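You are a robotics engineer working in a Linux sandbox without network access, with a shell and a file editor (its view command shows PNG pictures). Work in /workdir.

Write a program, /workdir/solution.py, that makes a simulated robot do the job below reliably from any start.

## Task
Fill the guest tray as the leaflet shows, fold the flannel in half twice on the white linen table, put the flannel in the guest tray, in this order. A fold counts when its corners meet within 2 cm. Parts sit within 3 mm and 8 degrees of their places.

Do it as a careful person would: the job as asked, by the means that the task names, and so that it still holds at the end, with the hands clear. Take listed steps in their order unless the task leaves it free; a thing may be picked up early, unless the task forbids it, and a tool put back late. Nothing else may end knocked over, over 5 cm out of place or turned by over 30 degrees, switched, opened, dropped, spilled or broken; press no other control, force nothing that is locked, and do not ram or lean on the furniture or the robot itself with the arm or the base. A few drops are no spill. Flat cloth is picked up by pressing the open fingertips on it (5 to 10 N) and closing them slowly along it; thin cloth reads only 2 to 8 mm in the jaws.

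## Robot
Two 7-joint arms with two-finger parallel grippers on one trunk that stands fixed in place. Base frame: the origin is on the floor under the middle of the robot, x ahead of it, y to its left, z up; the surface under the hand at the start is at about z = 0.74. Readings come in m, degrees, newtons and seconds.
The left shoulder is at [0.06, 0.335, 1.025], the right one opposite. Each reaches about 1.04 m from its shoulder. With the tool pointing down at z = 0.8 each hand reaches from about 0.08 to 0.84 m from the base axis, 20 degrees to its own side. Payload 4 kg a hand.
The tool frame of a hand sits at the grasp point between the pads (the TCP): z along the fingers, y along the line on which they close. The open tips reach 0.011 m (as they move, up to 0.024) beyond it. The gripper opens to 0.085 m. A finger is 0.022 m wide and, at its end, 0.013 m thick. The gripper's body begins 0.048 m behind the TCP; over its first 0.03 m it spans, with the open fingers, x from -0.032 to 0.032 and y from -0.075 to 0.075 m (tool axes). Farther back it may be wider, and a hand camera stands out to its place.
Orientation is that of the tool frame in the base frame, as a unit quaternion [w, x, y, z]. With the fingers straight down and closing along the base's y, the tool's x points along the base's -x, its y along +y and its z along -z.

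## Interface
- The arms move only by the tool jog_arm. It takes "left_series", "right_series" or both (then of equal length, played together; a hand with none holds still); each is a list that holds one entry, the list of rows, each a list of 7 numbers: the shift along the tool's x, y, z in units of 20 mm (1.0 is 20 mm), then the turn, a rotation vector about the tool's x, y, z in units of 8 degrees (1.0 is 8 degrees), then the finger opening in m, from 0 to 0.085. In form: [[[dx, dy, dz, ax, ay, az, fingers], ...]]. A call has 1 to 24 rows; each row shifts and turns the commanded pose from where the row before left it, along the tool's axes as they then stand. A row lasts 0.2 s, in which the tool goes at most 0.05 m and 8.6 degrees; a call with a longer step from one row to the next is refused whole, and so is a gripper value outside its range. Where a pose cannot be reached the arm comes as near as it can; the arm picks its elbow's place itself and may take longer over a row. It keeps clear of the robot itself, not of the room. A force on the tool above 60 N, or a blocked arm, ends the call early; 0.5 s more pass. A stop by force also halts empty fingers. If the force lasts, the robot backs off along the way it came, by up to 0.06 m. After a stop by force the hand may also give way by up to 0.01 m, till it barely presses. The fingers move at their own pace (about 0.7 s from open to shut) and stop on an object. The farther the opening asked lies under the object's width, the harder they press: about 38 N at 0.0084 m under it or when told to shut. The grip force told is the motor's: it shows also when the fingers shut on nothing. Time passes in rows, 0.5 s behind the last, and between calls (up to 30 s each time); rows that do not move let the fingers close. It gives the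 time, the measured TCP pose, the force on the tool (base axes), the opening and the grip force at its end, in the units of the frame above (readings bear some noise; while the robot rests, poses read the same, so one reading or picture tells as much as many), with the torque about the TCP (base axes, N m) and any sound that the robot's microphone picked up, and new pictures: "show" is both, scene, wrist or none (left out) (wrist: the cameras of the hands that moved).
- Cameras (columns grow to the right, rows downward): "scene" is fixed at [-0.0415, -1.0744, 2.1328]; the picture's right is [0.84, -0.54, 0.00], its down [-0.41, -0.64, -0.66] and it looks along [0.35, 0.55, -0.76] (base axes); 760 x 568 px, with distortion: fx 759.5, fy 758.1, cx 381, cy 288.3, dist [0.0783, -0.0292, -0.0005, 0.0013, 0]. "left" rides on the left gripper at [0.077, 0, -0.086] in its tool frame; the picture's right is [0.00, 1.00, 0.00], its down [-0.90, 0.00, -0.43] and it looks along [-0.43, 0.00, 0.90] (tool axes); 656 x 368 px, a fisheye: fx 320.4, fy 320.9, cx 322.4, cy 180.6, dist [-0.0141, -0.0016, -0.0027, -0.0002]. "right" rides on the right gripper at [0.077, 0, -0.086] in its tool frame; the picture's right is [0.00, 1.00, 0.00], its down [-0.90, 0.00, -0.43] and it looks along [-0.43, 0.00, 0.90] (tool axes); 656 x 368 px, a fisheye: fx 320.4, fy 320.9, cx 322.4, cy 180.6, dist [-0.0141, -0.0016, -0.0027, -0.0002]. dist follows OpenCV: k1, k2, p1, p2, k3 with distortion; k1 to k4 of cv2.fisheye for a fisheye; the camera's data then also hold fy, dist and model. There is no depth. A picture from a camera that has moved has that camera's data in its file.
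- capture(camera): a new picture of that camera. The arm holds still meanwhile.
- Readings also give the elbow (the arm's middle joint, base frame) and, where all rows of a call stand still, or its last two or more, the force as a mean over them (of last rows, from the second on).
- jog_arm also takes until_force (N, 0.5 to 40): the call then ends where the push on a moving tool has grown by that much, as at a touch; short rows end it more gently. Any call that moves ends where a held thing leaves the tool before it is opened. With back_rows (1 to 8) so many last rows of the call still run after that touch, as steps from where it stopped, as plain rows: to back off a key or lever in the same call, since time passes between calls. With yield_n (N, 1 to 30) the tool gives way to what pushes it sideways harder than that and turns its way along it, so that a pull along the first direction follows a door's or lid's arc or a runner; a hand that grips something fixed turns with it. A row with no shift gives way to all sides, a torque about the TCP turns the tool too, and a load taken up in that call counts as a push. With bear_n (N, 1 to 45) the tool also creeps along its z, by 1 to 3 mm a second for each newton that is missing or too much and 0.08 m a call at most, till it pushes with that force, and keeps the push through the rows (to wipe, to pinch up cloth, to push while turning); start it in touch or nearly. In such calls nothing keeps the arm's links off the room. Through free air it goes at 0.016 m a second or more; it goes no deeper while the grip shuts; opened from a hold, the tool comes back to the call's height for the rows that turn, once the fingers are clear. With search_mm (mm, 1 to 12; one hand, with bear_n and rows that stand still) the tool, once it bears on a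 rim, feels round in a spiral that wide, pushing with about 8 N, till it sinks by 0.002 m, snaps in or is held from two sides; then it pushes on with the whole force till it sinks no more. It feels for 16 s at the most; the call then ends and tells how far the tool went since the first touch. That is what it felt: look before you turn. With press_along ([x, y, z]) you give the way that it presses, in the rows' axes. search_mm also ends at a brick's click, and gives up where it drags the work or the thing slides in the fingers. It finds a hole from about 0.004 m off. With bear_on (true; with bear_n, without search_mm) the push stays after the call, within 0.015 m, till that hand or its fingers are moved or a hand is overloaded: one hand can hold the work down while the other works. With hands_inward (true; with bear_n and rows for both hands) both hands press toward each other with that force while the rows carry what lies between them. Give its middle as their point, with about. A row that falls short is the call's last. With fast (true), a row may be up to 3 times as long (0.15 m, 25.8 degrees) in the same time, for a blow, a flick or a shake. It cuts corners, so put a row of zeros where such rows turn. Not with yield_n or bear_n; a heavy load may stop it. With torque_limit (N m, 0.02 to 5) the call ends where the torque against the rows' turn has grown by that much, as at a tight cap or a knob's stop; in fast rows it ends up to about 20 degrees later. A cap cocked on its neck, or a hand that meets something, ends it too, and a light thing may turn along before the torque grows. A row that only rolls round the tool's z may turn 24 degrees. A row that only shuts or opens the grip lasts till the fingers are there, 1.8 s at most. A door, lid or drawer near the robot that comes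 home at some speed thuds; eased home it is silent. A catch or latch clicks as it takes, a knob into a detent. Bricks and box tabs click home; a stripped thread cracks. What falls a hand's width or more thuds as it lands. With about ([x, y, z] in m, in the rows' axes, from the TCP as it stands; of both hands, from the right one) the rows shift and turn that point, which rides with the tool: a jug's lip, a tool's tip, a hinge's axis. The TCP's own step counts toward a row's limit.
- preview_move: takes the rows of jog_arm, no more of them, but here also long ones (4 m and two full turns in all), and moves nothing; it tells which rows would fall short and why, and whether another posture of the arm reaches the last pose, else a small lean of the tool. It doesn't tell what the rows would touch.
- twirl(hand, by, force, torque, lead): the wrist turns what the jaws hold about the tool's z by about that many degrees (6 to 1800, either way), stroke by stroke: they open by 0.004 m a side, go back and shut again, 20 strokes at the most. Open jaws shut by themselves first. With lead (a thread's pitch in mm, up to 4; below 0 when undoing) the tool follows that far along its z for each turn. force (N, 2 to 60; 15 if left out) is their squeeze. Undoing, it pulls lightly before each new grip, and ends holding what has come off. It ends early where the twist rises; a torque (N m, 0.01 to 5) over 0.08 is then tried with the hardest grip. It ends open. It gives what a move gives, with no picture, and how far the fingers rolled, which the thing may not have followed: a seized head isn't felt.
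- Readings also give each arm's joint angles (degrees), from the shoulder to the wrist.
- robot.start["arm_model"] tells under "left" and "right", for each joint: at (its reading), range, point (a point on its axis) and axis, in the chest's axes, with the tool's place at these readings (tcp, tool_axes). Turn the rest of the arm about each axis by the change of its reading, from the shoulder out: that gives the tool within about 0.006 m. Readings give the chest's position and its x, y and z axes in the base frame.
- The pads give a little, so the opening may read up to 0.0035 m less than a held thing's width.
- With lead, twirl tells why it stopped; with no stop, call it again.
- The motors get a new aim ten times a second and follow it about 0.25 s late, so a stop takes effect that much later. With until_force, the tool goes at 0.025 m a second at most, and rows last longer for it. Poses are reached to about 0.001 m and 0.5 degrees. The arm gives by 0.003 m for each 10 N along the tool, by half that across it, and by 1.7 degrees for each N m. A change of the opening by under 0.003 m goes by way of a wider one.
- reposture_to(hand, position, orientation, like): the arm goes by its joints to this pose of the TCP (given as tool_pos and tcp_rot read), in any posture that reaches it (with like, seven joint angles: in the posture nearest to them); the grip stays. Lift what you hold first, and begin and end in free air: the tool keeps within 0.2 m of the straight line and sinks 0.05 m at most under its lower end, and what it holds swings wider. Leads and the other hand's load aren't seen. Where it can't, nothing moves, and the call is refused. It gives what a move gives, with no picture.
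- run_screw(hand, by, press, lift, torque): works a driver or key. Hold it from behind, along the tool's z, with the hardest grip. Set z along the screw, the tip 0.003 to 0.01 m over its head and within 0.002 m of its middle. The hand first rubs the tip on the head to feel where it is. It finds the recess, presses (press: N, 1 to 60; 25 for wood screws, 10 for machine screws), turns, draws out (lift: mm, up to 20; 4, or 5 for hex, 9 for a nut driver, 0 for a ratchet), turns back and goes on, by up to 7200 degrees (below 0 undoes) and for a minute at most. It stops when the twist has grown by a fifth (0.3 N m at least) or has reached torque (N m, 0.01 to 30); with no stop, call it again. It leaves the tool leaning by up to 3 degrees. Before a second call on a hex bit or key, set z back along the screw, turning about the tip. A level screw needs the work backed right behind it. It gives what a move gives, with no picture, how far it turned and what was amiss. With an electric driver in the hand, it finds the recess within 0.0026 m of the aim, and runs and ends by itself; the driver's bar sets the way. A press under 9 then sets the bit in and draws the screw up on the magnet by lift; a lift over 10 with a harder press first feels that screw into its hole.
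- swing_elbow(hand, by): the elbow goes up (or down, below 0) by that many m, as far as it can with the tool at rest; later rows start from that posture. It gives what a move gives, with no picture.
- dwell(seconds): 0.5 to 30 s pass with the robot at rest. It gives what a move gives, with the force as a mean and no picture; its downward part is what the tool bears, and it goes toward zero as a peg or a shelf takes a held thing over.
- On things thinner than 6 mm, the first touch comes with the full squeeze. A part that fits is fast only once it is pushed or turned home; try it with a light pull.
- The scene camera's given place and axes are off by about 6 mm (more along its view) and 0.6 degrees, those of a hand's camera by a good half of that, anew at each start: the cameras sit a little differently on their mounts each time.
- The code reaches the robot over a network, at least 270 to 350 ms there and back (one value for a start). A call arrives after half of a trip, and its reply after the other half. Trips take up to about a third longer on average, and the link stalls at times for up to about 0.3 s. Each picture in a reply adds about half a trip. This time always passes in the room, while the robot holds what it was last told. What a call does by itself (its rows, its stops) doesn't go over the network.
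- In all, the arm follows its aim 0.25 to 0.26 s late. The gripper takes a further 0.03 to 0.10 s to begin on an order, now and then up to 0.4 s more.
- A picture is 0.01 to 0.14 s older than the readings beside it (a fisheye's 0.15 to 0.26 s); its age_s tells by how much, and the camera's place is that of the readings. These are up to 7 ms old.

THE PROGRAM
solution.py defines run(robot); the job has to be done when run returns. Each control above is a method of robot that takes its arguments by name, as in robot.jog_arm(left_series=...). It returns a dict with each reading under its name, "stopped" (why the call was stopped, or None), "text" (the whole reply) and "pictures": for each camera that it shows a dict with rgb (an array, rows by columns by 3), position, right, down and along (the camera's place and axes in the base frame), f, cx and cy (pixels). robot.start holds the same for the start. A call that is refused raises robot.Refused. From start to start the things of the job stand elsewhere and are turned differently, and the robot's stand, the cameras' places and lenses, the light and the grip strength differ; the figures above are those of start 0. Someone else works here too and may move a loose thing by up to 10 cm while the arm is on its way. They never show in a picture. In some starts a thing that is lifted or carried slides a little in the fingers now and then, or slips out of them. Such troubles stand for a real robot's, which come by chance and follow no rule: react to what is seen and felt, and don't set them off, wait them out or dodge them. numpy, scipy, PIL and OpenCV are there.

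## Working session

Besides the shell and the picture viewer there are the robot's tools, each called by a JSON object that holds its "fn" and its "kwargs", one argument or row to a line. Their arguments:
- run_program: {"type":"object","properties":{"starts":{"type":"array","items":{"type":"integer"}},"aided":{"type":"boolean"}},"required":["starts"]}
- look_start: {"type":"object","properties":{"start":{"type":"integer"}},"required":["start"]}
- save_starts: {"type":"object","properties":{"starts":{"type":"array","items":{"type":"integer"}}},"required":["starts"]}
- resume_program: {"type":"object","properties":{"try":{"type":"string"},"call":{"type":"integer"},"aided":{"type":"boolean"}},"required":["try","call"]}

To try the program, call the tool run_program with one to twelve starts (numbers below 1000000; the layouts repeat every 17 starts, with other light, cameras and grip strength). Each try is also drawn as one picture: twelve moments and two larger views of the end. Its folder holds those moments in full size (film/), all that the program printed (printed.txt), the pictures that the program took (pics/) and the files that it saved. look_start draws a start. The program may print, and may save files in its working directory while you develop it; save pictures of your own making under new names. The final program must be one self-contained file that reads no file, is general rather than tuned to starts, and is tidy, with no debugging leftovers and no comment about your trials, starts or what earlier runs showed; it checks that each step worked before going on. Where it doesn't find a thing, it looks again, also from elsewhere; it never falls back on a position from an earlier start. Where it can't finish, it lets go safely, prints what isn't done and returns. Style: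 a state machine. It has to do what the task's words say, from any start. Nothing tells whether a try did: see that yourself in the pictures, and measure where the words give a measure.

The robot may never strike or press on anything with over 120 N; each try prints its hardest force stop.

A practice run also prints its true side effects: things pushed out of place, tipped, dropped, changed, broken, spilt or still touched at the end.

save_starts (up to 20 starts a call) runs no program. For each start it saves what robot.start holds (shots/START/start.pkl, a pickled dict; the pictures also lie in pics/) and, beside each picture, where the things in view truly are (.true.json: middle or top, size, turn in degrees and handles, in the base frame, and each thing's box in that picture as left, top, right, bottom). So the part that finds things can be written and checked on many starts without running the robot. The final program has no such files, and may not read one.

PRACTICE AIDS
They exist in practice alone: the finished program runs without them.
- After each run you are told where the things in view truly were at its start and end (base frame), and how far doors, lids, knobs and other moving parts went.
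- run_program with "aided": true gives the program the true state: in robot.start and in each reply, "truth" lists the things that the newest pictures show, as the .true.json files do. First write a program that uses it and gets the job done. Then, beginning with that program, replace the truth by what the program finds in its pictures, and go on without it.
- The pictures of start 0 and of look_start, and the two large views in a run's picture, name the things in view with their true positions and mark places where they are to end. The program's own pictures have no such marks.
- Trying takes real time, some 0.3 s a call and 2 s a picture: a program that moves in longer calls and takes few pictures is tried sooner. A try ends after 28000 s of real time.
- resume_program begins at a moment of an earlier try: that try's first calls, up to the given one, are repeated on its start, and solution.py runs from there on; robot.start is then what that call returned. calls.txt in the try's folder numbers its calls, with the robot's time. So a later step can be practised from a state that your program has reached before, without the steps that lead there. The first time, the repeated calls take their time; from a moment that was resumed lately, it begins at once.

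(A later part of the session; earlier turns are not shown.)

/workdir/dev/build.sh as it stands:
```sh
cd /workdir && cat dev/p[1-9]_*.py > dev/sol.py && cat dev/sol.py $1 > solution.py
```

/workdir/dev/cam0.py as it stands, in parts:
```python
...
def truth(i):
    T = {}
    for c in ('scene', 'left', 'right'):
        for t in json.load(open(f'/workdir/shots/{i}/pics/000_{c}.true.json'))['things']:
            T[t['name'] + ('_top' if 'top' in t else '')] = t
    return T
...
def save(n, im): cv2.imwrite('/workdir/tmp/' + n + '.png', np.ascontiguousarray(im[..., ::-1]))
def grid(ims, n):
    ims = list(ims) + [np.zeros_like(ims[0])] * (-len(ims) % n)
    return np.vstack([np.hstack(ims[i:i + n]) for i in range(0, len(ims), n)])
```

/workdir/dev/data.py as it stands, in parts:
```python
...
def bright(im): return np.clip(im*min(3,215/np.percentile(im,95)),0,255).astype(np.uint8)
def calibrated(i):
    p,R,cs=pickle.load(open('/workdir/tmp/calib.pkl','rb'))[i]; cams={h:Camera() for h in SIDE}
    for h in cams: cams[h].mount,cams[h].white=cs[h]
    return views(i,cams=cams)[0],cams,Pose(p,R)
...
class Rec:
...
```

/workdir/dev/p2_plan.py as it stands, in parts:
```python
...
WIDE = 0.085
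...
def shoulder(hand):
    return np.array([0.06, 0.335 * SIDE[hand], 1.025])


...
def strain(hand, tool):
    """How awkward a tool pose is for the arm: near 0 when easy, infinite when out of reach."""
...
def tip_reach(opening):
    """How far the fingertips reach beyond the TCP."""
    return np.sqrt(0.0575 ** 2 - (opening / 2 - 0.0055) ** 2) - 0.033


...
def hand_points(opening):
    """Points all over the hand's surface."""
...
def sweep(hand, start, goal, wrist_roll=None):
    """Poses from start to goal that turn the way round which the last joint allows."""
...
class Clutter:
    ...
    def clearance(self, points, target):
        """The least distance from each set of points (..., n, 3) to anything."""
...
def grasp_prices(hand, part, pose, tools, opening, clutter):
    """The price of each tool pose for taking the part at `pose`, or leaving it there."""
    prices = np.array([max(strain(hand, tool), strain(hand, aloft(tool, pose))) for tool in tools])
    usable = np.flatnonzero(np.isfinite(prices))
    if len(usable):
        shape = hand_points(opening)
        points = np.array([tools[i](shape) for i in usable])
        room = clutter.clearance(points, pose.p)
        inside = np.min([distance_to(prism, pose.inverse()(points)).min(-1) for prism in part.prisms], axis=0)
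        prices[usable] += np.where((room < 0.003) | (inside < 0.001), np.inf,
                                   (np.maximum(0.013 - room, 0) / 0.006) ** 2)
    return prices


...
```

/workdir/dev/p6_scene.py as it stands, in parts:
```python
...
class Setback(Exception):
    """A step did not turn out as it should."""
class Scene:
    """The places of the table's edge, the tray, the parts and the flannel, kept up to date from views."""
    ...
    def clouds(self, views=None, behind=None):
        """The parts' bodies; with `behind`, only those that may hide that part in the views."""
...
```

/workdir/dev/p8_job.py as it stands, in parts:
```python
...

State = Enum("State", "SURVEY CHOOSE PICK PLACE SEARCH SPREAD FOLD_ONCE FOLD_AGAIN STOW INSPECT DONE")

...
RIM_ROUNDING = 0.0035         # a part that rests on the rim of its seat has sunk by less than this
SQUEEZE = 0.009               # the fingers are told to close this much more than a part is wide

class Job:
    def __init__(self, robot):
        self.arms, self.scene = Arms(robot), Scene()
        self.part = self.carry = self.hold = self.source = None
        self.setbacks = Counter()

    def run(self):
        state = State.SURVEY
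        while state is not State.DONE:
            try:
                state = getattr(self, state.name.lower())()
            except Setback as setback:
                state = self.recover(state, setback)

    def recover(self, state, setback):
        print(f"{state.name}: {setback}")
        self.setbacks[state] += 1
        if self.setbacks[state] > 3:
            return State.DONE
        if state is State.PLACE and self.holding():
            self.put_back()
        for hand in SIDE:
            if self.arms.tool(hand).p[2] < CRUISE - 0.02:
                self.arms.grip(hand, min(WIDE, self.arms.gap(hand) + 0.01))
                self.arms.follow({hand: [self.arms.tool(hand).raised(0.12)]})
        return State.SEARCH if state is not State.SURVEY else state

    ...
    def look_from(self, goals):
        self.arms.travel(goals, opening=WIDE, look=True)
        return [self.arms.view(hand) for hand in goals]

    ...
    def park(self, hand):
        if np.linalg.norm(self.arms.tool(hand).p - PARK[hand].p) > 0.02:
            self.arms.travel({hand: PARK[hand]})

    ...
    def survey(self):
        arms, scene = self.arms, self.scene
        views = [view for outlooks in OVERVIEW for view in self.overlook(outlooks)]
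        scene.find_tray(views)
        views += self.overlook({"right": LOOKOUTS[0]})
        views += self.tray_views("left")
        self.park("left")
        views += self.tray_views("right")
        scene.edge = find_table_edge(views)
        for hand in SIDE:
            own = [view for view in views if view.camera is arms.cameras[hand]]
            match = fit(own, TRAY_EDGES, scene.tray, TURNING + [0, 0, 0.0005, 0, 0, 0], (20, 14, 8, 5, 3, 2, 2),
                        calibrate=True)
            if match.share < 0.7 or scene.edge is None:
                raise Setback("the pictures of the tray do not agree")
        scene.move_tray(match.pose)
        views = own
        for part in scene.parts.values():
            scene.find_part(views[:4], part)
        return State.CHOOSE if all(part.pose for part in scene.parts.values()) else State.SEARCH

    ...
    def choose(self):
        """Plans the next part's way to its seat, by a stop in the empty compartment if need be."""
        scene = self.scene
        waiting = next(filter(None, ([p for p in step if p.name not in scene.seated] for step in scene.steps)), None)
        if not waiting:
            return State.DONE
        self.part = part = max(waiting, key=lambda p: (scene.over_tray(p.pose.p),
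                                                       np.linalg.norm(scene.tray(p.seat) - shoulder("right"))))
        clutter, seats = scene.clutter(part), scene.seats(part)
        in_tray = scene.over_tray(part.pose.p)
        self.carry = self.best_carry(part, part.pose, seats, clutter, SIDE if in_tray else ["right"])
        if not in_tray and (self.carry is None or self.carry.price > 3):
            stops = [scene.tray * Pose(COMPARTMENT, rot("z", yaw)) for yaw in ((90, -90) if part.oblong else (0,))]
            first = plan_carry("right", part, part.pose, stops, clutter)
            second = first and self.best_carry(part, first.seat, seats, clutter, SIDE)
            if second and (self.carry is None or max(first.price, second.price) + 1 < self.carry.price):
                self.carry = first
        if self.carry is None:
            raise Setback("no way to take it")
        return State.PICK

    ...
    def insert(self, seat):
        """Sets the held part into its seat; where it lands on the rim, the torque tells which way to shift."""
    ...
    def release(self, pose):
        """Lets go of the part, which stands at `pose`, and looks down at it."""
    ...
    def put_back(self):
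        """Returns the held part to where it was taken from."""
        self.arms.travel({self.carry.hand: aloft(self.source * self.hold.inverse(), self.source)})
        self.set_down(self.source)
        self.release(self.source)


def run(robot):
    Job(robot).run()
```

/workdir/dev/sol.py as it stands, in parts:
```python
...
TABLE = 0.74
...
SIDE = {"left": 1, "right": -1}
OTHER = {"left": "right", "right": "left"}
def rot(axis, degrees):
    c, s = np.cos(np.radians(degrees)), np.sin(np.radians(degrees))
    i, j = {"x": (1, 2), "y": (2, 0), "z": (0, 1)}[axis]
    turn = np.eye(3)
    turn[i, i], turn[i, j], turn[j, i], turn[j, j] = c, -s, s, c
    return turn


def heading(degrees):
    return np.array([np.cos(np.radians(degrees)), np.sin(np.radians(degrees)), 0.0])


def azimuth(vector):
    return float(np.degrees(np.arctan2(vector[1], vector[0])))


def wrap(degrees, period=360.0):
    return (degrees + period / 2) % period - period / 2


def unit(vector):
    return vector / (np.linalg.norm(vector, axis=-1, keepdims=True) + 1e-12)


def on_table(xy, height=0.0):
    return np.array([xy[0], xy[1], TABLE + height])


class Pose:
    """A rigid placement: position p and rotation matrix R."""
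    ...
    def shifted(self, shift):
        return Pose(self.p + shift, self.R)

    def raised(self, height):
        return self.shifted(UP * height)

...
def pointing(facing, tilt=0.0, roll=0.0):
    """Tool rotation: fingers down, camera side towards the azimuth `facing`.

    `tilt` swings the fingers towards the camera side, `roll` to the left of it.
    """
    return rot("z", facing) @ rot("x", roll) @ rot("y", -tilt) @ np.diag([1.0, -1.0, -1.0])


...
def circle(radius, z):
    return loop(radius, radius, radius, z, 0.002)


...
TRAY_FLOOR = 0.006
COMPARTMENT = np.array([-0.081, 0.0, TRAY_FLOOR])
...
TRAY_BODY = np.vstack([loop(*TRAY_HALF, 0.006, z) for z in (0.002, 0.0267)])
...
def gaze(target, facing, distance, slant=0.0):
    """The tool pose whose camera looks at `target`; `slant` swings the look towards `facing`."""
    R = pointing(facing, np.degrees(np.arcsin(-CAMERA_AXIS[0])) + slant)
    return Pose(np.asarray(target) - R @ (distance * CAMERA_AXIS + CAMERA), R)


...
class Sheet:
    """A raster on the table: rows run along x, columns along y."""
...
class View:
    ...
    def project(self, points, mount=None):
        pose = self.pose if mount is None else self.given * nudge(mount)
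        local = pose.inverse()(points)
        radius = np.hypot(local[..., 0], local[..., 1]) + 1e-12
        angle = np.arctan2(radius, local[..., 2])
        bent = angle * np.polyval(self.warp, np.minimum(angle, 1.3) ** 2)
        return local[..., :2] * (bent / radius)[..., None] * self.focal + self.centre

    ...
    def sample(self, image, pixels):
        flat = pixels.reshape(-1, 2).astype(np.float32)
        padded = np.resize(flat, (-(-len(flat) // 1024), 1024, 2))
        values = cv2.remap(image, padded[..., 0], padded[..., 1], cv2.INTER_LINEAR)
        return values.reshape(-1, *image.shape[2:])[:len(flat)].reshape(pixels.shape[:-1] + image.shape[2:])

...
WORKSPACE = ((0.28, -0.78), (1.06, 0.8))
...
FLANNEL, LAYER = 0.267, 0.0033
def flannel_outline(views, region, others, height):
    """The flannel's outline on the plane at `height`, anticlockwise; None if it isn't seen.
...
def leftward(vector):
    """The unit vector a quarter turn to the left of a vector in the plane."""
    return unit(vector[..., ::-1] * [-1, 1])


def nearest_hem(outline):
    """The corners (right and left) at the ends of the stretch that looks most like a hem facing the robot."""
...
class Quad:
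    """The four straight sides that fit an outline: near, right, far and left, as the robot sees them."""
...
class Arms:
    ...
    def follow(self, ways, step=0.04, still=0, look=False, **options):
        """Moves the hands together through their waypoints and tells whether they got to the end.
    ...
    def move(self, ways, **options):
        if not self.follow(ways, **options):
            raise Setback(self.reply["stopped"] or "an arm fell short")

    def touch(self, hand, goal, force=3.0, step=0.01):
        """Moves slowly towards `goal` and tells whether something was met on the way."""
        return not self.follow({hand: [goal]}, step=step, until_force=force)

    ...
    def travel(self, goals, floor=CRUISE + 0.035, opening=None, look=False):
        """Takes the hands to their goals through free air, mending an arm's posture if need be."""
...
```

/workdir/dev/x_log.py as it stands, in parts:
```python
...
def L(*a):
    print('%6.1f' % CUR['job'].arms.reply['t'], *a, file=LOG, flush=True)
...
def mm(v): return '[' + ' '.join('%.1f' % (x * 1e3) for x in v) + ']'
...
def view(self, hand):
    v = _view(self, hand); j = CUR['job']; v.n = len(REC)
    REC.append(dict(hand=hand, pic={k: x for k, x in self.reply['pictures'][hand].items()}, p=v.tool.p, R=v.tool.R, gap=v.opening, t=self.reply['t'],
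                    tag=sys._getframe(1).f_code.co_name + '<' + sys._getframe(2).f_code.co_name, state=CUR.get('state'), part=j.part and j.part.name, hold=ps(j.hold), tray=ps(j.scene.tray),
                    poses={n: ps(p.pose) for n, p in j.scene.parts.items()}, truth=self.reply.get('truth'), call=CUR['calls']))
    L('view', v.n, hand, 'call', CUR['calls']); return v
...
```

View /workdir/tmp/a.png

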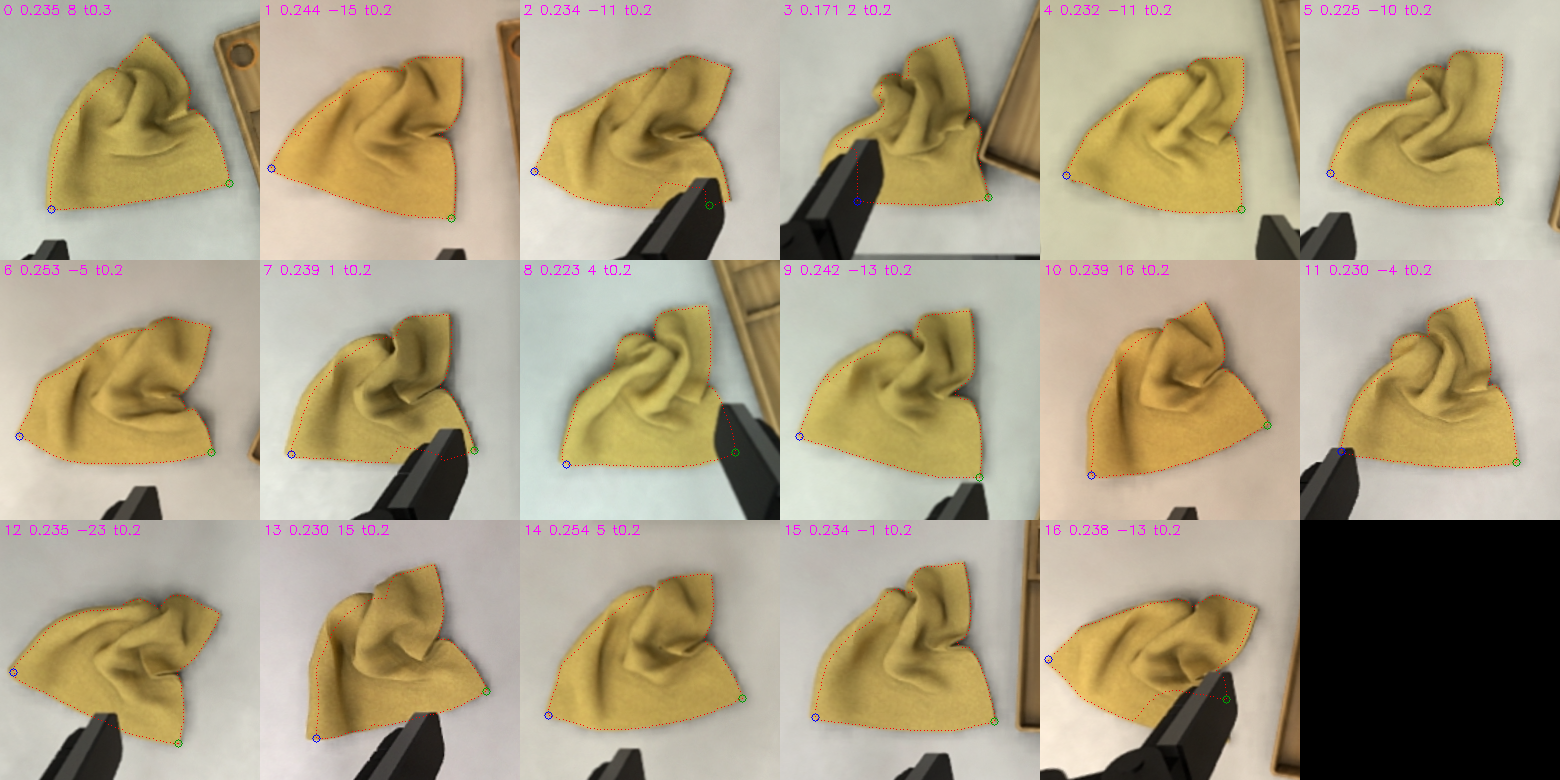

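```bash
cd /workdir && cat >> dev/p2_plan.py <<'E'


# ---------------------------------------------------------------------------
# Planning the hands' poses at the flannel
# ---------------------------------------------------------------------------

def tips_at(xy, height, R):
    """The tool pose with the shut fingertips at a place over the table."""
    return Pose(on_table(xy, height) - tip_reach(0.0) * R[:, 2], R)


def cheapest(hand, options, clutter, opening):
    """The best of some (tool pose, price) options once strain and nearness to things are added, with its price."""
    tools, prices = zip(*options)
    points = np.array([tool(hand_points(opening)) for tool in tools])
    points[..., 2] = np.maximum(points[..., 2], TABLE + 0.015)
    room = clutter.clearance(points, tools[0].p)
    prices = prices + (np.maximum(0.02 - room, 0) / 0.01) ** 2 + [strain(hand, tool) for tool in tools]
    return tools[np.argmin(prices)], prices.min()


def hem_tool(hand, xy, height, inward, clutter, pitches=range(0, 35, 5)):
    """The easiest pose for a hand that holds a corner of a hem, and its price.

    The fingers close along the azimuth `inward`, and the camera faces the other hand.
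    """
    return cheapest(hand, [(tips_at(xy, height, rot("z", inward) @ rot("y", -pitch) @ pointing(-90 * SIDE[hand], tilt)),
                            abs(tilt - 20) / 20 + pitch / 20) for tilt, pitch in product(range(0, 45, 5), pitches)],
                    clutter, 0.04)
E
python3 - <<'E'
s=open('/workdir/dev/p8_job.py').read()
s=s.replace('SEARCH SPREAD FOLD_ONCE','SEARCH ASSESS SPREAD FOLD_ONCE')
s=s.replace('''        if not waiting:
            return State.DONE''','''        if not waiting:
            return State.ASSESS''')
s=s.replace("        self.setbacks = Counter()\n","        self.quad, self.folds = None, 0\n        self.setbacks = Counter()\n")
s=s.replace('''        views = own
''','''        scene.find_flannel(views[:4])
        views = own
''')
s=s.replace('''def run(robot):''','''    # Folding the flannel -----------------------------------------------------

    def see_flannel(self):
        """Looks at the flannel from both sides, and again if it lay off the middle of the pictures."""
        scene = self.scene
        for _ in range(3):
            target, goals = on_table(scene.flannel.mean(0)), {}
            for hand, side in SIDE.items():
                options = {(turn, slant): gaze(target - 0.03 * heading((turn - 90) * side), (turn - 90) * side, 0.4, slant)
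                           for turn in (0, 15, 30, 45) for slant in (20, 30, 40)}
                goals[hand] = options[min(options, key=lambda key: strain(hand, options[key]) + sum(key) / 40)]
            views = self.look_from(goals)
            if not scene.find_flannel(views, LAYER * 2 ** self.folds):
                raise Setback("the flannel is not where it was")
            if np.linalg.norm(scene.flannel.mean(0) - target[:2]) < 0.05:
                break
        return views

    def assess(self):
        self.see_flannel()
        self.quad = quad = Quad(self.scene.flannel)
        print("quad", self.folds, quad.centre.round(3), quad.sides.round(3), "yaw %.1f blunt %.3f ragged %.3f" % (quad.yaw, quad.bluntness, quad.raggedness))
        if self.folds == 0:
            flat = np.all(np.abs(quad.sides - FLANNEL) < 0.01) and quad.raggedness < 0.008
            return State.FOLD_ONCE if flat else State.SPREAD
        return State.FOLD_AGAIN if self.folds == 1 else State.STOW

    def pinch(self, hand, tool, opening, force, drift=np.zeros(3)):
        """Presses the open fingertips on the flannel and closes them slowly, while the hand drifts."""
        arms = self.arms
        arms.touch(hand, tool.raised(-0.015), 2.5)
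        tool, steps = arms.tool(hand), np.linspace(0, 1, int(opening / 0.004) + 1)
        arms.move({hand: [(tool, opening)] + [(tool.shifted(step * drift), opening * (1 - step)) for step in steps]},
                  still=3, bear_n=force, press_along=(-tool.R[2]).tolist())
        if arms.gap(hand) < 0.0012:
            raise Setback("the fingers did not catch the flannel")

    def pinch_hem(self, corners):
        """Takes a hem by its corners, one in each hand."""
        arms, clutter = self.arms, self.scene.clutter()
        across = unit(corners["left"] - corners["right"])
        inward = -leftward(across)
        tools = {hand: hem_tool(hand, corner - SIDE[hand] * HEM_INSET * across, 0.0, azimuth(inward), clutter, [0])[0]
                 for hand, corner in corners.items()}
        arms.travel({hand: tool.raised(0.06) for hand, tool in tools.items()}, opening=0.04)
        arms.move({hand: [tool.raised(0.02)] for hand, tool in tools.items()})
        for hand, tool in tools.items():
            self.pinch(hand, tool, 0.04, 7, 0.02 * np.r_[inward, 0])

    def carry_hem(self, way, inward=0.0, **options):
        """Moves the held hem along waypoints: its middle, height, width and perhaps the opening."""
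        clutter, across = self.scene.clutter(), heading(inward + 90)[:2]
        self.arms.move({hand: [(hem_tool(hand, middle + side * width / 2 * across, height, inward, clutter)[0],
                                *(opening or [0.0])) for middle, height, width, *opening in way]
                        for hand, side in SIDE.items()}, **options)

    def drop_hem(self, middle, height, width, inward=0.0):
        """Opens the fingers while they go on, so that the hem rolls out flat."""
        ahead = heading(inward)[:2]
        self.carry_hem([(middle + on * ahead, height + up, width, opening) for on, up, opening in
                        ((0.01, 0, 0.04), (0.025, 0, 0.07), (0.032, 0.002, WIDE), (0.03, 0.05, WIDE))], inward, step=0.01)

    def held_hem(self):
        """The middle and the width of the held hem."""
        right, left = (self.arms.tool(hand)((0, 0, tip_reach(0.0)))[:2] for hand in ("right", "left"))
        return (right + left) / 2, np.linalg.norm(left - right)

    def work_site(self):
        """The y at which to spread the flannel: beside the tray, where both hands get to most easily."""
        scene, clutter = self.scene, self.scene.clutter()
        tray = scene.tray(TRAY_BODY)
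        beside = tray[tray[:, 0] < scene.edge + 0.38, 1]

        def price(y):
            return sum(hem_tool(hand, (scene.edge + x, y + side * (FLANNEL / 2 - HEM_INSET)), 0.015, 0, clutter)[1]
                       for hand, side in SIDE.items() for x in (0.05, 0.2, 0.34))

        return min((limit + side * (FLANNEL / 2 + gap) for limit, side in ((beside.max(), 1), (beside.min(), -1))
                    for gap in (0.05, 0.07, 0.09)), key=price)

    def spread(self):
        """Lifts the flannel by a hem, hangs it in front of the table and draws it over the edge."""
        arms, edge, site = self.arms, self.scene.edge, self.work_site()
        self.folds = 0
        corners = nearest_hem(self.scene.flannel)
        self.pinch_hem(corners)
        middle, width = self.held_hem()
        inward = azimuth(leftward(corners["right"] - corners["left"]))
        self.carry_hem([(middle, 0.03, width), (middle - [0.02, 0], 0.1, width)], inward, step=0.02)
        high, low = np.array([edge + 0.03, middle[1]]), np.array([edge - 0.035, site])
        self.carry_hem([((middle + high) / 2, 0.22, width), (high, 0.36, width), (low + [0.03, 0], 0.36, width),
                        (low, 0.3, width)], step=0.03)
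        wide = FLANNEL - 2 * HEM_INSET + 0.006
        arms.follow({hand: [arms.tool(hand).shifted((0, side * (wide - width) / 2, 0))] for hand, side in SIDE.items()},
                    step=0.003, until_force=2)
        width = self.held_hem()[1]
        self.carry_hem([(low + [x, 0], height, width) for x, height in
                        ((0, 0.065), (0.055, 0.034), (0.2, 0.024), (0.335, 0.016))], step=0.025)
        self.drop_hem(low + [0.335, 0], 0.016, width)
        self.scene.flannel = np.array([low + [0.2, 0]])
        return State.ASSESS

    def fold_once(self):
        """Lays the near hem onto the far one."""
        near_left, near_right, far_right, far_left = self.quad.corners
        self.pinch_hem({"left": near_left, "right": near_right})
        near, far = (near_left + near_right) / 2, (far_left + far_right) / 2
        width, inward = self.held_hem()[1], azimuth(leftward(far_right - far_left))
        self.carry_hem([(near + share * (far - near), height, width) for share, height in
                        ((0.094, 0.034), (0.26, 0.074), (0.49, 0.089), (0.75, 0.074), (0.9, 0.039))], inward, step=0.02)
        end = near + 0.936 * (far - near)
        self.carry_hem([(end, 0.016, width)], inward, step=0.01)
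        self.drop_hem(end, 0.016, width, inward)
        self.folds = 1
        return State.ASSESS

    def pinch_middle(self, xy, closing, opening):
        """Pinches up all layers at a place, closing along an azimuth; gives the hand that did it."""
        arms, hand = self.arms, "left" if xy[1] > 0 else "right"
        tool, _ = cheapest(hand, [(tips_at(xy, 0.0, pointing(closing + turn)), 0.0) for turn in (90, -90)],
                           self.scene.clutter(), opening)
        self.park(OTHER[hand])
        arms.travel({hand: tool.raised(0.08)}, opening=opening)
        arms.move({hand: [tool.raised(0.025)]})
        self.pinch(hand, tool, opening, 9)
        return hand

    def fold_again(self):
        """Lifts the strip by its middle, so that its halves hang together, and draws it over the table's edge."""
        arms, quad, edge = self.arms, self.quad, self.scene.edge
        hand = self.pinch_middle(quad.centre, quad.yaw + 90, 0.06)
        tool, y = arms.tool(hand), quad.centre[1]
        facing = 90 * SIDE[hand]
        hanging, trailing = pointing(facing), rot("y", 30) @ pointing(facing)
        arms.move({hand: [tool.raised(0.05), tool.raised(0.17)]}, step=0.03)
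        arms.move({hand: sweep(hand, arms.tool(hand), tips_at((edge - 0.036, y), 0.172, hanging))
                   + [tips_at((edge - 0.036, y), 0.052, hanging)]}, step=0.03)
        arms.move({hand: [tips_at((edge + x, y), height, trailing)
                          for x, height in ((0.024, 0.037), (0.094, 0.027), (0.214, 0.022))]}, step=0.02)
        arms.move({hand: [(tips_at((edge + x, y), height, trailing), opening)
                          for x, height, opening in ((0.216, 0.027, 0.03), (0.254, 0.032, 0.035), (0.254, 0.09, 0.035))]},
                  step=0.01)
        self.scene.flannel, self.folds = np.array([[edge + 0.14, y]]), 2
        return State.ASSESS

    def stow(self):
        arms, scene, quad = self.arms, self.scene, self.quad
        hand = self.pinch_middle(quad.centre + 0.012 * heading(quad.yaw)[:2], quad.yaw + 90, WIDE)
        tool = arms.tool(hand)
        arms.move({hand: [tool.raised(0.04), tool.raised(0.14)]}, step=0.02)
        turns = [wrap(scene.tray.yaw - quad.yaw, 90) + more for more in (0, -90, 90)]
        goal, _ = cheapest(hand, [(tips_at(scene.tray(COMPARTMENT) + 0.012 * heading(quad.yaw + turn), TRAY_FLOOR,
                                           rot("z", turn) @ tool.R), abs(turn) / 90) for turn in turns],
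                           scene.clutter(), WIDE)
        arms.travel({hand: goal.raised(0.14)}, look=True)
        arms.view(hand)
        arms.move({hand: [goal.raised(0.05)]}, step=0.02)
        arms.touch(hand, goal, 2.5)
        tool = arms.tool(hand)
        arms.move({hand: [(tool, opening) for opening in np.linspace(0.025, WIDE, 14)]}, still=2, bear_n=4, look=True)
        arms.view(hand)
        arms.move({hand: [tool.raised(0.14)]}, step=0.02)
        return State.INSPECT

    def inspect(self):
        target = self.scene.tray(COMPARTMENT)
        hand = "left" if self.quad.centre[1] > 0 else "right"
        for turn, slant in ((0, 0), (60, 30), (-60, 30)):
            self.look_from({hand: gaze(target, azimuth(target - shoulder(hand)) + turn, 0.25, slant)})
        return State.DONE


def run(robot):''').replace("self.release(self.source)\n\n\n","self.release(self.source)\n\n")
s=s.replace("SQUEEZE = ","HEM_INSET = 0.018             # the fingers take a hem this far from its corners\nSQUEEZE = ")
s=s.replace("        return State.SEARCH if state is not State.SURVEY else state","        return State.SEARCH if state in (State.PICK, State.PLACE, State.CHOOSE, State.SEARCH) else State.DONE")
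open('/workdir/dev/p8_job.py','w').write(s)
s=open('/workdir/dev/p6_scene.py').read()
s+='''
    def find_flannel(self, views, height=LAYER):
        """Notes the flannel's outline on the table and tells whether it is seen."""
        region = ((self.edge + 0.01, WORKSPACE[0][1]), (self.edge + 0.5, WORKSPACE[1][1]))
        outline = flannel_outline(views, region, self.clouds() + [self.tray(TRAY_BODY)], height)
        self.flannel = self.flannel if outline is None else outline
        return outline is not None
'''
open('/workdir/dev/p6_scene.py','w').write(s)
E
sh dev/build.sh dev/x_log.py; cat > tmp/t13.py <<'E'
import sys; sys.path.insert(0,'dev')
from data import *
def desc(hand,r):
    t,p=r; z=t.R[:,2]; return '%s %.1f(t%.0f,p%.0f)'%(hand[0],p,np.degrees(np.arcsin(abs(z[1]))),np.degrees(np.arctan2(z[0],-z[2])))
for i in range(17):
    V,cams,T=calibrated(i); e=truth(i)["white linen table_top"]["top"][0]-.35-.009
    j=Job.__new__(Job); S=j.scene=Scene(); S.edge=e; S.tray=T
    for p in S.parts.values(): p.pose=T*Pose(p.seat,rot('z',90))
    S.find_flannel([V['s1','l'],V['s2','l']]); c=nearest_hem(S.flannel); cl=S.clutter(); ac=unit(c['left']-c['right'])
    t0=time.time(); y=j.work_site()
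    print(i,'tray y %.2f site %.2f'%(T.p[1],y),'pinch',*[desc(h,hem_tool(h,c[h]-SIDE[h]*.018*ac,0,azimuth(-leftward(ac)),cl,[0])) for h in SIDE],'| near',*[desc(h,hem_tool(h,(e+.035,y+s*.115),0,0,cl,[0])) for h,s in SIDE.items()],
      '| far',*[desc(h,hem_tool(h,(e+.335,y+s*.115),.016,0,cl)) for h,s in SIDE.items()],'| high',*[desc(h,hem_tool(h,(e+.03,c[h][1]),.36,0,cl)) for h,s in SIDE.items()],'%.1fs'%(time.time()-t0))
E
python3 tmp/t13.py
```

```text
0 tray y -0.04 site 0.28 pinch l 0.4(t20,p3) r 0.1(t20,p-3) | near l 0.5(t15,p0) r 0.0(t20,p0) | far l 0.3(t20,p0) r 0.3(t20,p5) | high l 0.2(t20,p0) r 0.0(t20,p0) 5.4s
1 tray y 0.13 site -0.18 pinch l 1.2(t19,p-5) r 0.3(t24,p7) | near l 0.0(t20,p0) r 0.1(t20,p0) | far l 0.3(t20,p5) r 0.1(t20,p0) | high l 1.1(t15,p0) r 0.5(t30,p0) 6.4s
2 tray y -0.00 site -0.30 pinch l 1.4(t20,p-3) r 0.0(t20,p3) | near l 0.0(t20,p0) r 0.6(t15,p0) | far l 0.3(t20,p5) r 0.3(t20,p0) | high l 1.2(t15,p0) r 0.2(t20,p0) 5.7s
3 tray y 0.01 site -0.32 pinch l 0.1(t20,p1) r 1.1(t5,p-0) | near l 0.0(t20,p0) r 0.6(t15,p0) | far l 0.5(t20,p10) r 0.4(t20,p0) | high l 0.2(t20,p0) r 0.0(t20,p0) 5.7s
4 tray y -0.12 site 0.19 pinch l 0.5(t20,p-4) r 0.0(t20,p4) | near l 0.6(t10,p0) r 0.0(t20,p0) | far l 0.2(t20,p0) r 0.8(t20,p15) | high l 0.1(t20,p0) r 0.0(t20,p0) 6.4s
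5 tray y -0.09 site 0.24 pinch l 0.8(t20,p-4) r 0.0(t20,p4) | near l 0.4(t15,p0) r 0.0(t20,p0) | far l 0.2(t20,p0) r 0.5(t20,p10) | high l 0.2(t20,p0) r 0.0(t20,p0) 7.9s
6 tray y 0.01 site -0.34 pinch l 0.9(t20,p-2) r 0.0(t20,p2) | near l 0.0(t20,p0) r 1.0(t5,p0) | far l 1.0(t20,p20) r 0.3(t20,p0) | high l 0.6(t20,p0) r 0.0(t20,p0) 7.7s
7 tray y 0.10 site -0.19 pinch l 1.2(t5,p0) r 0.0(t20,p-0) | near l 0.0(t20,p0) r 0.3(t20,p0) | far l 0.1(t20,p0) r 0.2(t20,p0) | high l 1.1(t20,p0) r 0.0(t20,p0) 10.9s
8 tray y -0.12 site 0.20 pinch l 0.1(t20,p1) r 0.0(t20,p-1) | near l 0.3(t20,p0) r 0.0(t20,p0) | far l 0.2(t20,p0) r 0.1(t20,p0) | high l 0.1(t20,p0) r 0.0(t20,p0) 6.4s
9 tray y 0.08 site -0.25 pinch l 1.3(t20,p-5) r 0.0(t20,p5) | near l 0.0(t20,p0) r 0.3(t20,p0) | far l 0.1(t20,p0) r 0.3(t20,p0) | high l 1.2(t15,p0) r 0.3(t25,p0) 4.7s
10 tray y -0.04 site 0.25 pinch l 0.4(t19,p6) r 0.5(t24,p-7) | near l 0.4(t15,p0) r 0.0(t20,p0) | far l 0.2(t20,p0) r 0.5(t20,p10) | high l 0.4(t20,p0) r 0.0(t20,p0) 5.1s
11 tray y -0.13 site 0.19 pinch l 0.7(t15,p-1) r 0.0(t20,p1) | near l 0.1(t20,p0) r 0.0(t20,p0) | far l 0.1(t20,p0) r 0.3(t20,p5) | high l 0.1(t20,p0) r 0.0(t20,p0) 5.2s
12 tray y -0.06 site 0.26 pinch l 1.4(t18,p-8) r 0.0(t18,p8) | near l 0.3(t20,p0) r 0.0(t20,p0) | far l 0.3(t20,p0) r 0.1(t20,p0) | high l 0.6(t20,p0) r 0.0(t20,p0) 5.0s
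13 tray y 0.04 site -0.26 pinch l 0.8(t10,p3) r 0.0(t19,p-6) | near l 0.0(t20,p0) r 0.3(t20,p0) | far l 0.2(t20,p0) r 0.3(t20,p0) | high l 0.7(t20,p0) r 0.0(t20,p0) 5.6s
14 tray y -0.03 site 0.25 pinch l 0.6(t20,p2) r 0.0(t20,p-2) | near l 0.2(t20,p0) r 0.0(t20,p0) | far l 0.3(t20,p0) r 0.0(t20,p0) | high l 0.5(t20,p0) r 0.0(t20,p0) 5.9s
15 tray y 0.11 site -0.20 pinch l 0.9(t20,p-0) r 0.0(t20,p0) | near l 0.0(t20,p0) r 0.6(t10,p0) | far l 0.8(t20,p15) r 0.3(t20,p0) | high l 0.6(t20,p0) r 0.4(t25,p0) 7.5s
16 tray y 0.12 site -0.20 pinch l 1.4(t20,p-4) r 0.0(t20,p4) | near l 0.0(t20,p0) r 0.3(t20,p0) | far l 0.1(t20,p0) r 0.2(t20,p0) | high l 1.2(t15,p0) r 0.3(t25,p0) 5.0s
```

```bash
cd /workdir && python3 - <<'E'
s=open('/workdir/dev/p2_plan.py').read()
s=s.replace('''    points = np.array([tool(hand_points(opening)) for tool in tools])
    points[..., 2]''','''    shape = hand_points(opening)
    points = np.array([tool(shape) for tool in tools])
    points[..., 2]''')
open('/workdir/dev/p2_plan.py','w').write(s)
s=open('/workdir/dev/p8_job.py').read()
s=s.replace('''    def run(self):
        state = State.SURVEY
''','''    def run(self, state=State.SURVEY):
''')
open('/workdir/dev/p8_job.py','w').write(s)
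s=open('/workdir/dev/x_log.py').read()
s=s.replace("truth=self.reply.get('truth'), call","truth=self.reply.get('truth'), flannel=j.scene.flannel, folds=j.folds, call")
s=s.replace("def run(robot):","""_pinch = Job.pinch
def pinch(self, hand, *a, **k):
    try: _pinch(self, hand, *a, **k)
    finally: L('  pinch', hand, 'gap %.1f' % (self.arms.gap(hand) * 1e3), 'tip', mm(self.arms.tool(hand)((0, 0, .024))))
Job.pinch = pinch
def run(robot):""")
open('/workdir/dev/x_log.py','w').write(s)
E
cat > dev/x_cloth.py <<'E'
def dev_run(job):
    job.survey(); job.run(State.ASSESS)
E
sh dev/build.sh "dev/x_log.py dev/x_cloth.py"
```

```text
(no output)
```

{"fn": "run_program", "kwargs": {
  "starts": [14,8,10],
  "aided": true
}}

```text
start 14: the program ran to its end; ended at 93 s after 26 calls; force stops 0; side effects: none; picture: runs/026_start14/film.png
truly, at the start (base frame, m): guest tray middle [0.588, -0.033, 0.754], turned -90.0 degrees; guest soap dish middle [0.39, -0.198, 0.753], turned -8.0 degrees; guest soap middle [0.428, -0.448, 0.751], turned -154.0 degrees; rinsing tumbler middle [0.63, -0.338, 0.783], turned -85.0 degrees; cotton pad jar middle [0.748, -0.402, 0.763], turned 24.0 degrees; jar lid middle [0.48, -0.204, 0.755], turned -6.0 degrees; small shampoo bottle middle [0.627, -0.259, 0.78], turned 81.0 degrees; small conditioner bottle middle [0.528, -0.364, 0.78], turned 97.0 degrees; small lotion bottle middle [0.412, -0.337, 0.78], turned -82.0 degrees; flannel middle [0.63, 0.277, 0.755]; white linen table top [0.685, 0.05, 0.74], turned 90.0 degrees; guest tray top [0.507, -0.034, 0.746], turned -90.0 degrees
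truly, at the end (base frame, m): guest tray middle [0.588, -0.033, 0.754], turned -90.0 degrees; guest soap dish middle [0.39, -0.198, 0.753], turned -8.0 degrees; guest soap middle [0.428, -0.448, 0.751], turned -154.0 degrees; rinsing tumbler middle [0.63, -0.338, 0.783], turned -85.0 degrees; cotton pad jar middle [0.748, -0.402, 0.763], turned 24.0 degrees; jar lid middle [0.48, -0.204, 0.755], turned -6.0 degrees; small shampoo bottle middle [0.627, -0.259, 0.78], turned 81.0 degrees; small conditioner bottle middle [0.528, -0.364, 0.78], turned 97.0 degrees; small lotion bottle middle [0.412, -0.337, 0.78], turned -82.0 degrees; flannel middle [0.631, 0.276, 0.755]; white linen table top [0.685, 0.05, 0.74], turned 90.0 degrees; guest tray top [0.507, -0.034, 0.746], turned -90.0 degrees; guest tray leaflet middle [0.911, 0.155, 0.873], turned -91.0 degrees
quad 0 [0.608 0.295] [0.262 0.21  0.22  0.112] yaw 3.7 blunt 0.076 ragged 0.024
SPREAD: the fingers did not catch the flannel

start 8: the program ran to its end; ended at 300 s after 81 calls; force stops 0; side effects: none; picture: runs/026_start8/film.png
truly, at the start (base frame, m): guest tray middle [0.605, -0.124, 0.754], turned -72.0 degrees; guest soap dish middle [0.546, -0.336, 0.753], turned -160.0 degrees; guest soap middle [0.424, -0.413, 0.751], turned -66.0 degrees; rinsing tumbler middle [0.533, -0.446, 0.783], turned 99.0 degrees; cotton pad jar middle [0.413, -0.558, 0.763], turned 98.0 degrees; jar lid middle [0.834, -0.325, 0.755], turned -29.0 degrees; small shampoo bottle middle [0.353, -0.473, 0.78], turned 103.0 degrees; small conditioner bottle middle [0.667, -0.425, 0.78], turned 94.0 degrees; small lotion bottle middle [0.4, -0.347, 0.78], turned -89.0 degrees; flannel middle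 [0.503, 0.083, 0.757]; white linen table top [0.685, -0.05, 0.74], turned 90.0 degrees; guest tray top [0.528, -0.149, 0.746], turned -72.0 degrees
truly, at the end (base frame, m): guest tray middle [0.605, -0.124, 0.754], turned -72.0 degrees; guest soap dish middle [0.546, -0.336, 0.753], turned -160.0 degrees; guest soap middle [0.424, -0.413, 0.751], turned -66.0 degrees; rinsing tumbler middle [0.533, -0.446, 0.783], turned 99.0 degrees; cotton pad jar middle [0.413, -0.558, 0.763], turned 98.0 degrees; jar lid middle [0.834, -0.325, 0.755], turned -29.0 degrees; small shampoo bottle middle [0.353, -0.473, 0.78], turned 103.0 degrees; small conditioner bottle middle [0.667, -0.425, 0.78], turned 94.0 degrees; small lotion bottle middle [0.4, -0.347, 0.78], turned -89.0 degrees; flannel middle [0.526, -0.156, 0.769]; white linen table top [0.685, -0.05, 0.74], turned 90.0 degrees; guest tray top [0.528, -0.149, 0.746], turned -72.0 degrees; guest tray leaflet middle [0.928, -0.029, 0.873], turned -90.0 degrees
quad 0 [0.485 0.092] [0.236 0.244 0.214 0.091] yaw 4.9 blunt 0.071 ragged 0.021
quad 0 [0.531 0.203] [0.265 0.265 0.259 0.263] yaw 4.5 blunt 0.009 ragged 0.009
quad 0 [0.532 0.195] [0.267 0.26  0.263 0.264] yaw -1.8 blunt 0.005 ragged 0.005
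quad 1 [0.603 0.192] [0.269 0.123 0.26  0.137] yaw 1.9 blunt 0.007 ragged 0.008
quad 2 [0.505 0.197] [0.138 0.129 0.13  0.141] yaw -9.8 blunt 0.009 ragged 0.007

start 10: the program ran to its end; ended at 175 s after 50 calls; force stops 0; side effects: none; picture: runs/026_start10/film.png
truly, at the start (base frame, m): guest tray middle [0.61, -0.04, 0.754], turned -89.0 degrees; guest soap dish middle [0.522, -0.211, 0.753], turned 70.0 degrees; guest soap middle [0.509, -0.37, 0.751], turned -166.0 degrees; rinsing tumbler middle [0.867, -0.32, 0.783], turned -167.0 degrees; cotton pad jar middle [0.567, -0.453, 0.763], turned -130.0 degrees; jar lid middle [0.689, -0.235, 0.755], turned -103.0 degrees; small shampoo bottle middle [0.772, -0.32, 0.78], turned 60.0 degrees; small conditioner bottle middle [0.581, -0.354, 0.78], turned 81.0 degrees; small lotion bottle middle [0.764, -0.406, 0.78], turned -88.0 degrees; flannel middle [0.645, 0.327, 0.756]; white linen table top [0.735, 0.1, 0.74], turned 90.0 degrees; guest tray top [0.529, -0.042, 0.746], turned -89.0 degrees
truly, at the end (base frame, m): guest tray middle [0.61, -0.04, 0.754], turned -89.0 degrees; guest soap dish middle [0.522, -0.211, 0.753], turned 70.0 degrees; guest soap middle [0.509, -0.37, 0.751], turned -166.0 degrees; rinsing tumbler middle [0.867, -0.32, 0.783], turned -167.0 degrees; cotton pad jar middle [0.567, -0.453, 0.763], turned -130.0 degrees; jar lid middle [0.689, -0.235, 0.755], turned -103.0 degrees; small shampoo bottle middle [0.772, -0.32, 0.78], turned 60.0 degrees; small conditioner bottle middle [0.581, -0.354, 0.78], turned 81.0 degrees; small lotion bottle middle [0.764, -0.406, 0.78], turned -88.0 degrees; flannel middle [0.555, 0.257, 0.752]; white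 linen table top [0.735, 0.1, 0.74], turned 90.0 degrees; guest tray top [0.529, -0.042, 0.746], turned -89.0 degrees; guest tray leaflet middle [0.942, 0.031, 0.873], turned -99.0 degrees
quad 0 [0.627 0.331] [0.236 0.204 0.189 0.121] yaw 17.1 blunt 0.028 ragged 0.020
quad 0 [0.56  0.254] [0.264 0.26  0.257 0.263] yaw -1.3 blunt 0.008 ragged 0.008
quad 1 [0.625 0.252] [0.262 0.133 0.266 0.128] yaw -3.2 blunt 0.008 ragged 0.007
FOLD_AGAIN: an arm fell short
```

```bash
cd /workdir && cat > dev/cloth_show.py <<'E'
# usage: cloth_show.py RUN:START[:first] ...   ortho crops of every flannel look, then the inspect views
import sys; sys.path.insert(0,'/workdir/dev')
from data import *
N=300; rows=[]; only=[a for a in sys.argv[1:] if a.startswith('f')]
for a in sys.argv[1:]:
    if ':' not in a: continue
    run,st,*first=a.split(':'); R=Rec(run,st); ims=[]
    for n,r in enumerate(R.v):
        if first and n<int(first[0]): continue
        if r['state']=='assess' and r['hand']=='left' and (not only or 'f%d'%r['folds'] in only):
            vs=[R.view(n),R.view(n+1)]; S=R.scene(n); h=LAYER*2**r['folds']
            if not S.find_flannel(vs,h): continue
            o=S.flannel; c=(o.min(0)+o.max(0))/2; half=.16 if r['folds']<2 else .1
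            sh=Sheet(c-half,c+half,2*half/N); v=vs[0]
            im=v.sample(bright(v.rgb),v.project(sh.points(h)))[:N,:N].copy()
            to=lambda p:tuple(np.round((p-sh.low)/sh.cell).astype(int)[::-1].tolist())
            for p in o[::6]: cv2.circle(im,to(p),0,(255,0,0),-1)
            im=im[::-1,::-1].copy(); cv2.putText(im,f'{st} v{n} folds {r["folds"]}',(3,14),0,.45,(255,0,255),1); ims.append(im)
        elif r['state'] in ('inspect',) and (not only or 'fi' in only):
            v=R.view(n); c=v.project(Pose(*r['tray'])(COMPARTMENT)); im=cv2.getRectSubPix(bright(v.rgb),(N,N),tuple(map(float,c)))
            cv2.putText(im,f'{st} v{n}',(3,14),0,.45,(255,0,255),1); ims.append(im)
    rows+=ims
save('a',grid(rows,min(5,len(rows))))
E
python3 dev/cloth_show.py 026:8 026:10; grep -E "pinch|call .* [rl] \[|SETBACK" runs/026_start14/log.txt runs/026_start10/log.txt runs/026_start8/log.txt | cut -d: -f2 | cut -c1-140; tail -25 runs/026_start10/texts.txt | grep -v -E "right_|chest"
```

```text
  75.9   call 19 the force on the tool change r [565.2 166.5 767.8] F[-0.8, 0.2, 1.2] T[0.01, -0.05, -0.02] gap 40.8
  79.8   call 20  r [585.6 170.6 768.7] F[-2.0, 0.0, 7.4] T[0.01, -0.03, 0.01] gap 3.2
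  79.8   pinch right gap 3.2 tip [585.0 178.9 746.2]
  81.8   call 21 the force on the tool change l [544.5 401.9 765.2] F[-0.1, 0.3, 1.8] T[-0.05, 0.0, -0.02] gap 40.5
  85.7   call 22  l [563.5 403.4 766.2] F[-0.6, 0.7, 6.4] T[-0.02, -0.01, 0.02] gap 0.3
  85.7   pinch left gap 0.3 tip [564.2 395.2 743.7]
  85.7 SETBACK the fingers did not catch the flannel
  87.7   call 23  l [563.2 403.5 766.6] F[-0.8, -0.4, 2.6] T[-0.03, 0.01, -0.03] gap 9.9
  91.0   call 25  r [585.4 170.4 769.5] F[-0.9, 0.5, 3.2] T[0.01, -0.02, -0.03] gap 12.7
  76.2   call 18 the force on the tool change r [596.1 207.2 767.9] F[0.7, 0.1, 1.3] T[0.02, 0.01, 0.03] gap 40.4
  80.1   call 19  r [615.0 214.1 768.1] F[-1.3, -0.6, 7.5] T[0.02, -0.08, -0.02] gap 3.4
  80.1   pinch right gap 3.4 tip [612.3 223.9 746.4]
  81.9   call 20 the force on the tool change l [536.8 412.7 768.9] F[0.6, -0.4, 2.5] T[0.0, -0.06, -0.01] gap 40.5
  85.8   call 21  l [555.3 418.0 769.4] F[-2.1, -0.3, 8.4] T[0.01, -0.04, -0.03] gap 3.8
  85.8   pinch left gap 3.8 tip [557.7 410.1 746.9]
  95.0   call 24 the force on the tool change l [344.2 361.6 1061.9] F[0.8, -2.3, 0.3] T[-0.04, 0.0, 0.01] gap 3.8 r [344.7 131.2 1063.2] F[
 102.1   call 26  l [679.0 360.9 779.4] F[-0.7, -3.0, 1.8] T[-0.02, 0.03, -0.01] gap 3.8 r [676.1 129.5 778.0] F[0.0, 2.8, 0.6] T[0.1, 0.03,
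 115.3   call 31 the force on the tool change l [432.7 375.8 766.6] F[0.1, -0.1, 3.0] T[0.06, -0.1, 0.01] gap 40.5
 119.2   call 32  l [452.3 375.8 768.6] F[-0.9, -0.1, 6.2] T[0.0, -0.01, -0.02] gap 6.8
 119.2   pinch left gap 6.8 tip [452.2 371.7 745.0]
 121.2   call 33 the force on the tool change r [427.7 134.5 767.8] F[-0.7, -0.2, 1.3] T[-0.05, -0.02, -0.05] gap 40.4
 125.0   call 34  r [446.2 135.5 769.2] F[-1.5, 1.3, 6.0] T[-0.01, 0.02, -0.04] gap 5.1
 125.0   pinch right gap 5.1 tip [446.5 143.8 746.7]
 153.9   call 43 the force on the tool change l [624.6 251.7 766.4] F[-0.4, -0.5, 3.1] T[0.02, 0.02, 0.0] gap 60.4
 159.1   call 44  l [626.0 251.5 771.5] F[-0.7, 0.3, 7.9] T[-0.03, -0.05, 0.0] gap 9.8
 159.1   pinch left gap 9.8 tip [626.1 251.5 747.5]
 171.3   call 48  l [634.1 253.7 791.6] F[-0.8, -0.4, -1.0] T[0.0, -0.03, 0.0] gap 35.4
 171.3 SETBACK an arm fell short
 175.2   call 50  l [632.7 253.8 822.3] F[0.2, 0.5, 0.9] T[-0.03, 0.0, -0.02] gap 45.1
  73.3   call 17 the force on the tool change r [420.6 -22.9 766.7] F[-1.4, -0.1, 2.1] T[-0.01, -0.04, -0.04] gap 39.8
  77.2   call 18  r [439.2 -20.4 767.6] F[-1.9, 0.0, 7.3] T[0.05, -0.03, 0.02] gap 4.3
  77.2   pinch right gap 4.3 tip [439.0 -12.2 745.1]
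  79.0   call 19 the force on the tool change l [414.0 187.6 770.6] F[0.0, -0.1, 1.2] T[0.02, -0.01, -0.03] gap 39.8
  82.9   call 20  l [434.0 188.3 770.8] F[-1.4, -0.5, 6.8] T[-0.01, 0.01, 0.02] gap 2.5
  82.9   pinch left gap 2.5 tip [434.3 180.1 748.3]
  91.3   call 23 the force on the tool change l [296.5 308.5 1062.6] F[-1.0, -2.3, -0.1] T[-0.06, 0.02, 0.06] gap 2.5 r [295.9 87.9 1061.6] 
  95.2   call 24  l [350.1 308.7 796.4] F[-0.4, -3.6, 0.2] T[-0.07, 0.0, -0.01] gap 2.5 r [351.1 87.3 797.1] F[-0.3, 1.5, 0.2] T[0.02, 0.0, 
  98.5   call 25  l [631.0 307.7 779.9] F[0.4, -1.8, 1.8] T[-0.02, 0.03, 0.04] gap 2.5 r [631.8 85.7 779.5] F[-0.8, 2.1, -0.1] T[0.05, -0.03
 112.9   call 30 the force on the tool change r [414.4 71.4 767.6] F[0.6, 0.1, 2.2] T[-0.01, -0.02, -0.01] gap 40.9
 116.8   call 31  r [433.9 74.5 770.2] F[-2.2, 1.2, 7.0] T[-0.01, 0.03, 0.03] gap 3.3
 116.8   pinch right gap 3.3 tip [433.2 82.7 747.7]
 118.8   call 32 the force on the tool change l [390.1 312.0 768.1] F[-0.6, 0.3, 1.4] T[0.01, -0.03, -0.03] gap 40.4
 122.6   call 33  l [409.6 313.3 771.9] F[-1.2, -1.3, 8.3] T[-0.03, -0.01, 0.01] gap 2.4
 122.6   pinch left gap 2.4 tip [410.4 305.0 749.4]
 130.7   call 36 the force on the tool change l [295.5 319.6 1063.1] F[0.1, -2.9, 0.3] T[-0.08, -0.03, 0.04] gap 2.4 r [295.0 74.3 1062.0] F
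 134.6   call 37  l [349.7 321.2 797.0] F[0.0, -2.8, -0.6] T[-0.09, -0.04, 0.04] gap 2.4 r [350.3 75.4 797.1] F[0.5, 4.2, -0.3] T[0.12, 0.03
 137.9   call 38  l [631.6 320.0 779.5] F[-0.5, -2.9, -0.3] T[-0.08, -0.07, -0.02] gap 2.4 r [631.2 74.1 779.8] F[1.1, 3.2, 0.0] T[0.11, 0.0
 150.0   call 43 the force on the tool change l [406.0 320.3 767.4] F[-0.8, 0.9, 2.6] T[-0.01, -0.04, -0.02] gap 40.5
 153.9   call 44  l [425.9 320.1 768.7] F[-2.0, -0.1, 4.8] T[0.03, 0.0, 0.02] gap 2.1
 153.9   pinch left gap 2.1 tip [425.8 314.0 745.5]
 155.8   call 45 the force on the tool change r [397.1 76.5 767.6] F[-0.6, -1.0, 2.1] T[0.0, -0.05, 0.0] gap 40.3
 159.6   call 46  r [416.9 75.9 771.1] F[-1.8, 1.3, 6.1] T[0.08, 0.0, 0.04] gap 2.7
 159.6   pinch right gap 2.7 tip [417.3 84.2 748.6]
 186.9   call 55 the force on the tool change l [603.7 191.7 767.0] F[0.5, -0.4, 1.8] T[-0.03, 0.02, -0.05] gap 59.8
 199.1   call 56  l [603.9 191.3 771.0] F[0.1, 0.6, 9.3] T[0.0, 0.0, -0.1] gap 9.2
 199.1   pinch left gap 9.2 tip [604.0 191.2 747.0]
 234.3   call 66 the force on the tool change l [517.5 195.1 767.4] F[0.2, -0.6, 2.7] T[0.0, 0.04, 0.03] gap 85.3
 238.0   call 67  l [519.4 193.9 775.0] F[0.3, -1.5, 10.8] T[0.0, 0.02, 0.02] gap 39.3
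 242.1   call 68  l [518.7 194.4 778.3] F[1.0, 0.3, 9.2] T[0.14, 0.0, -0.08] gap 17.7
 242.1   pinch left gap 17.7 tip [518.8 194.4 754.3]
 252.4   call 72 the force on the tool change l [539.7 -145.6 797.7] F[0.7, -0.3, 0.8] T[0.02, 0.01, -0.38] gap 16.9
left joints allow a turn about the tool's z of: [270.0, -80.0]
--- 50
t: 175.2
left_tool_pos: [0.6327, 0.2538, 0.8223]
left_tcp_rot: [-0.18, 0.684, 0.684, -0.179]
left_contact_force: [0.2, 0.5, 0.9]
left_wrist_torque: [-0.03, 0.0, -0.02]
left_finger_gap: 0.0451
left_gripper_force: 0.0
left_joint angles: [5.7, 80.0, -2.8, 11.1, -0.6, 118.1, -97.1]
left_elbow: [0.4722, 0.2964, 1.1005]
left hand out of reach, approached as far as the arm can: row 1 (row 1: joint 6 at its end (1 is at the shoulder); short by 0.011 m and 0.0 degrees)
left joints allow a turn about the tool's z of: [270.0, -80.0]
```

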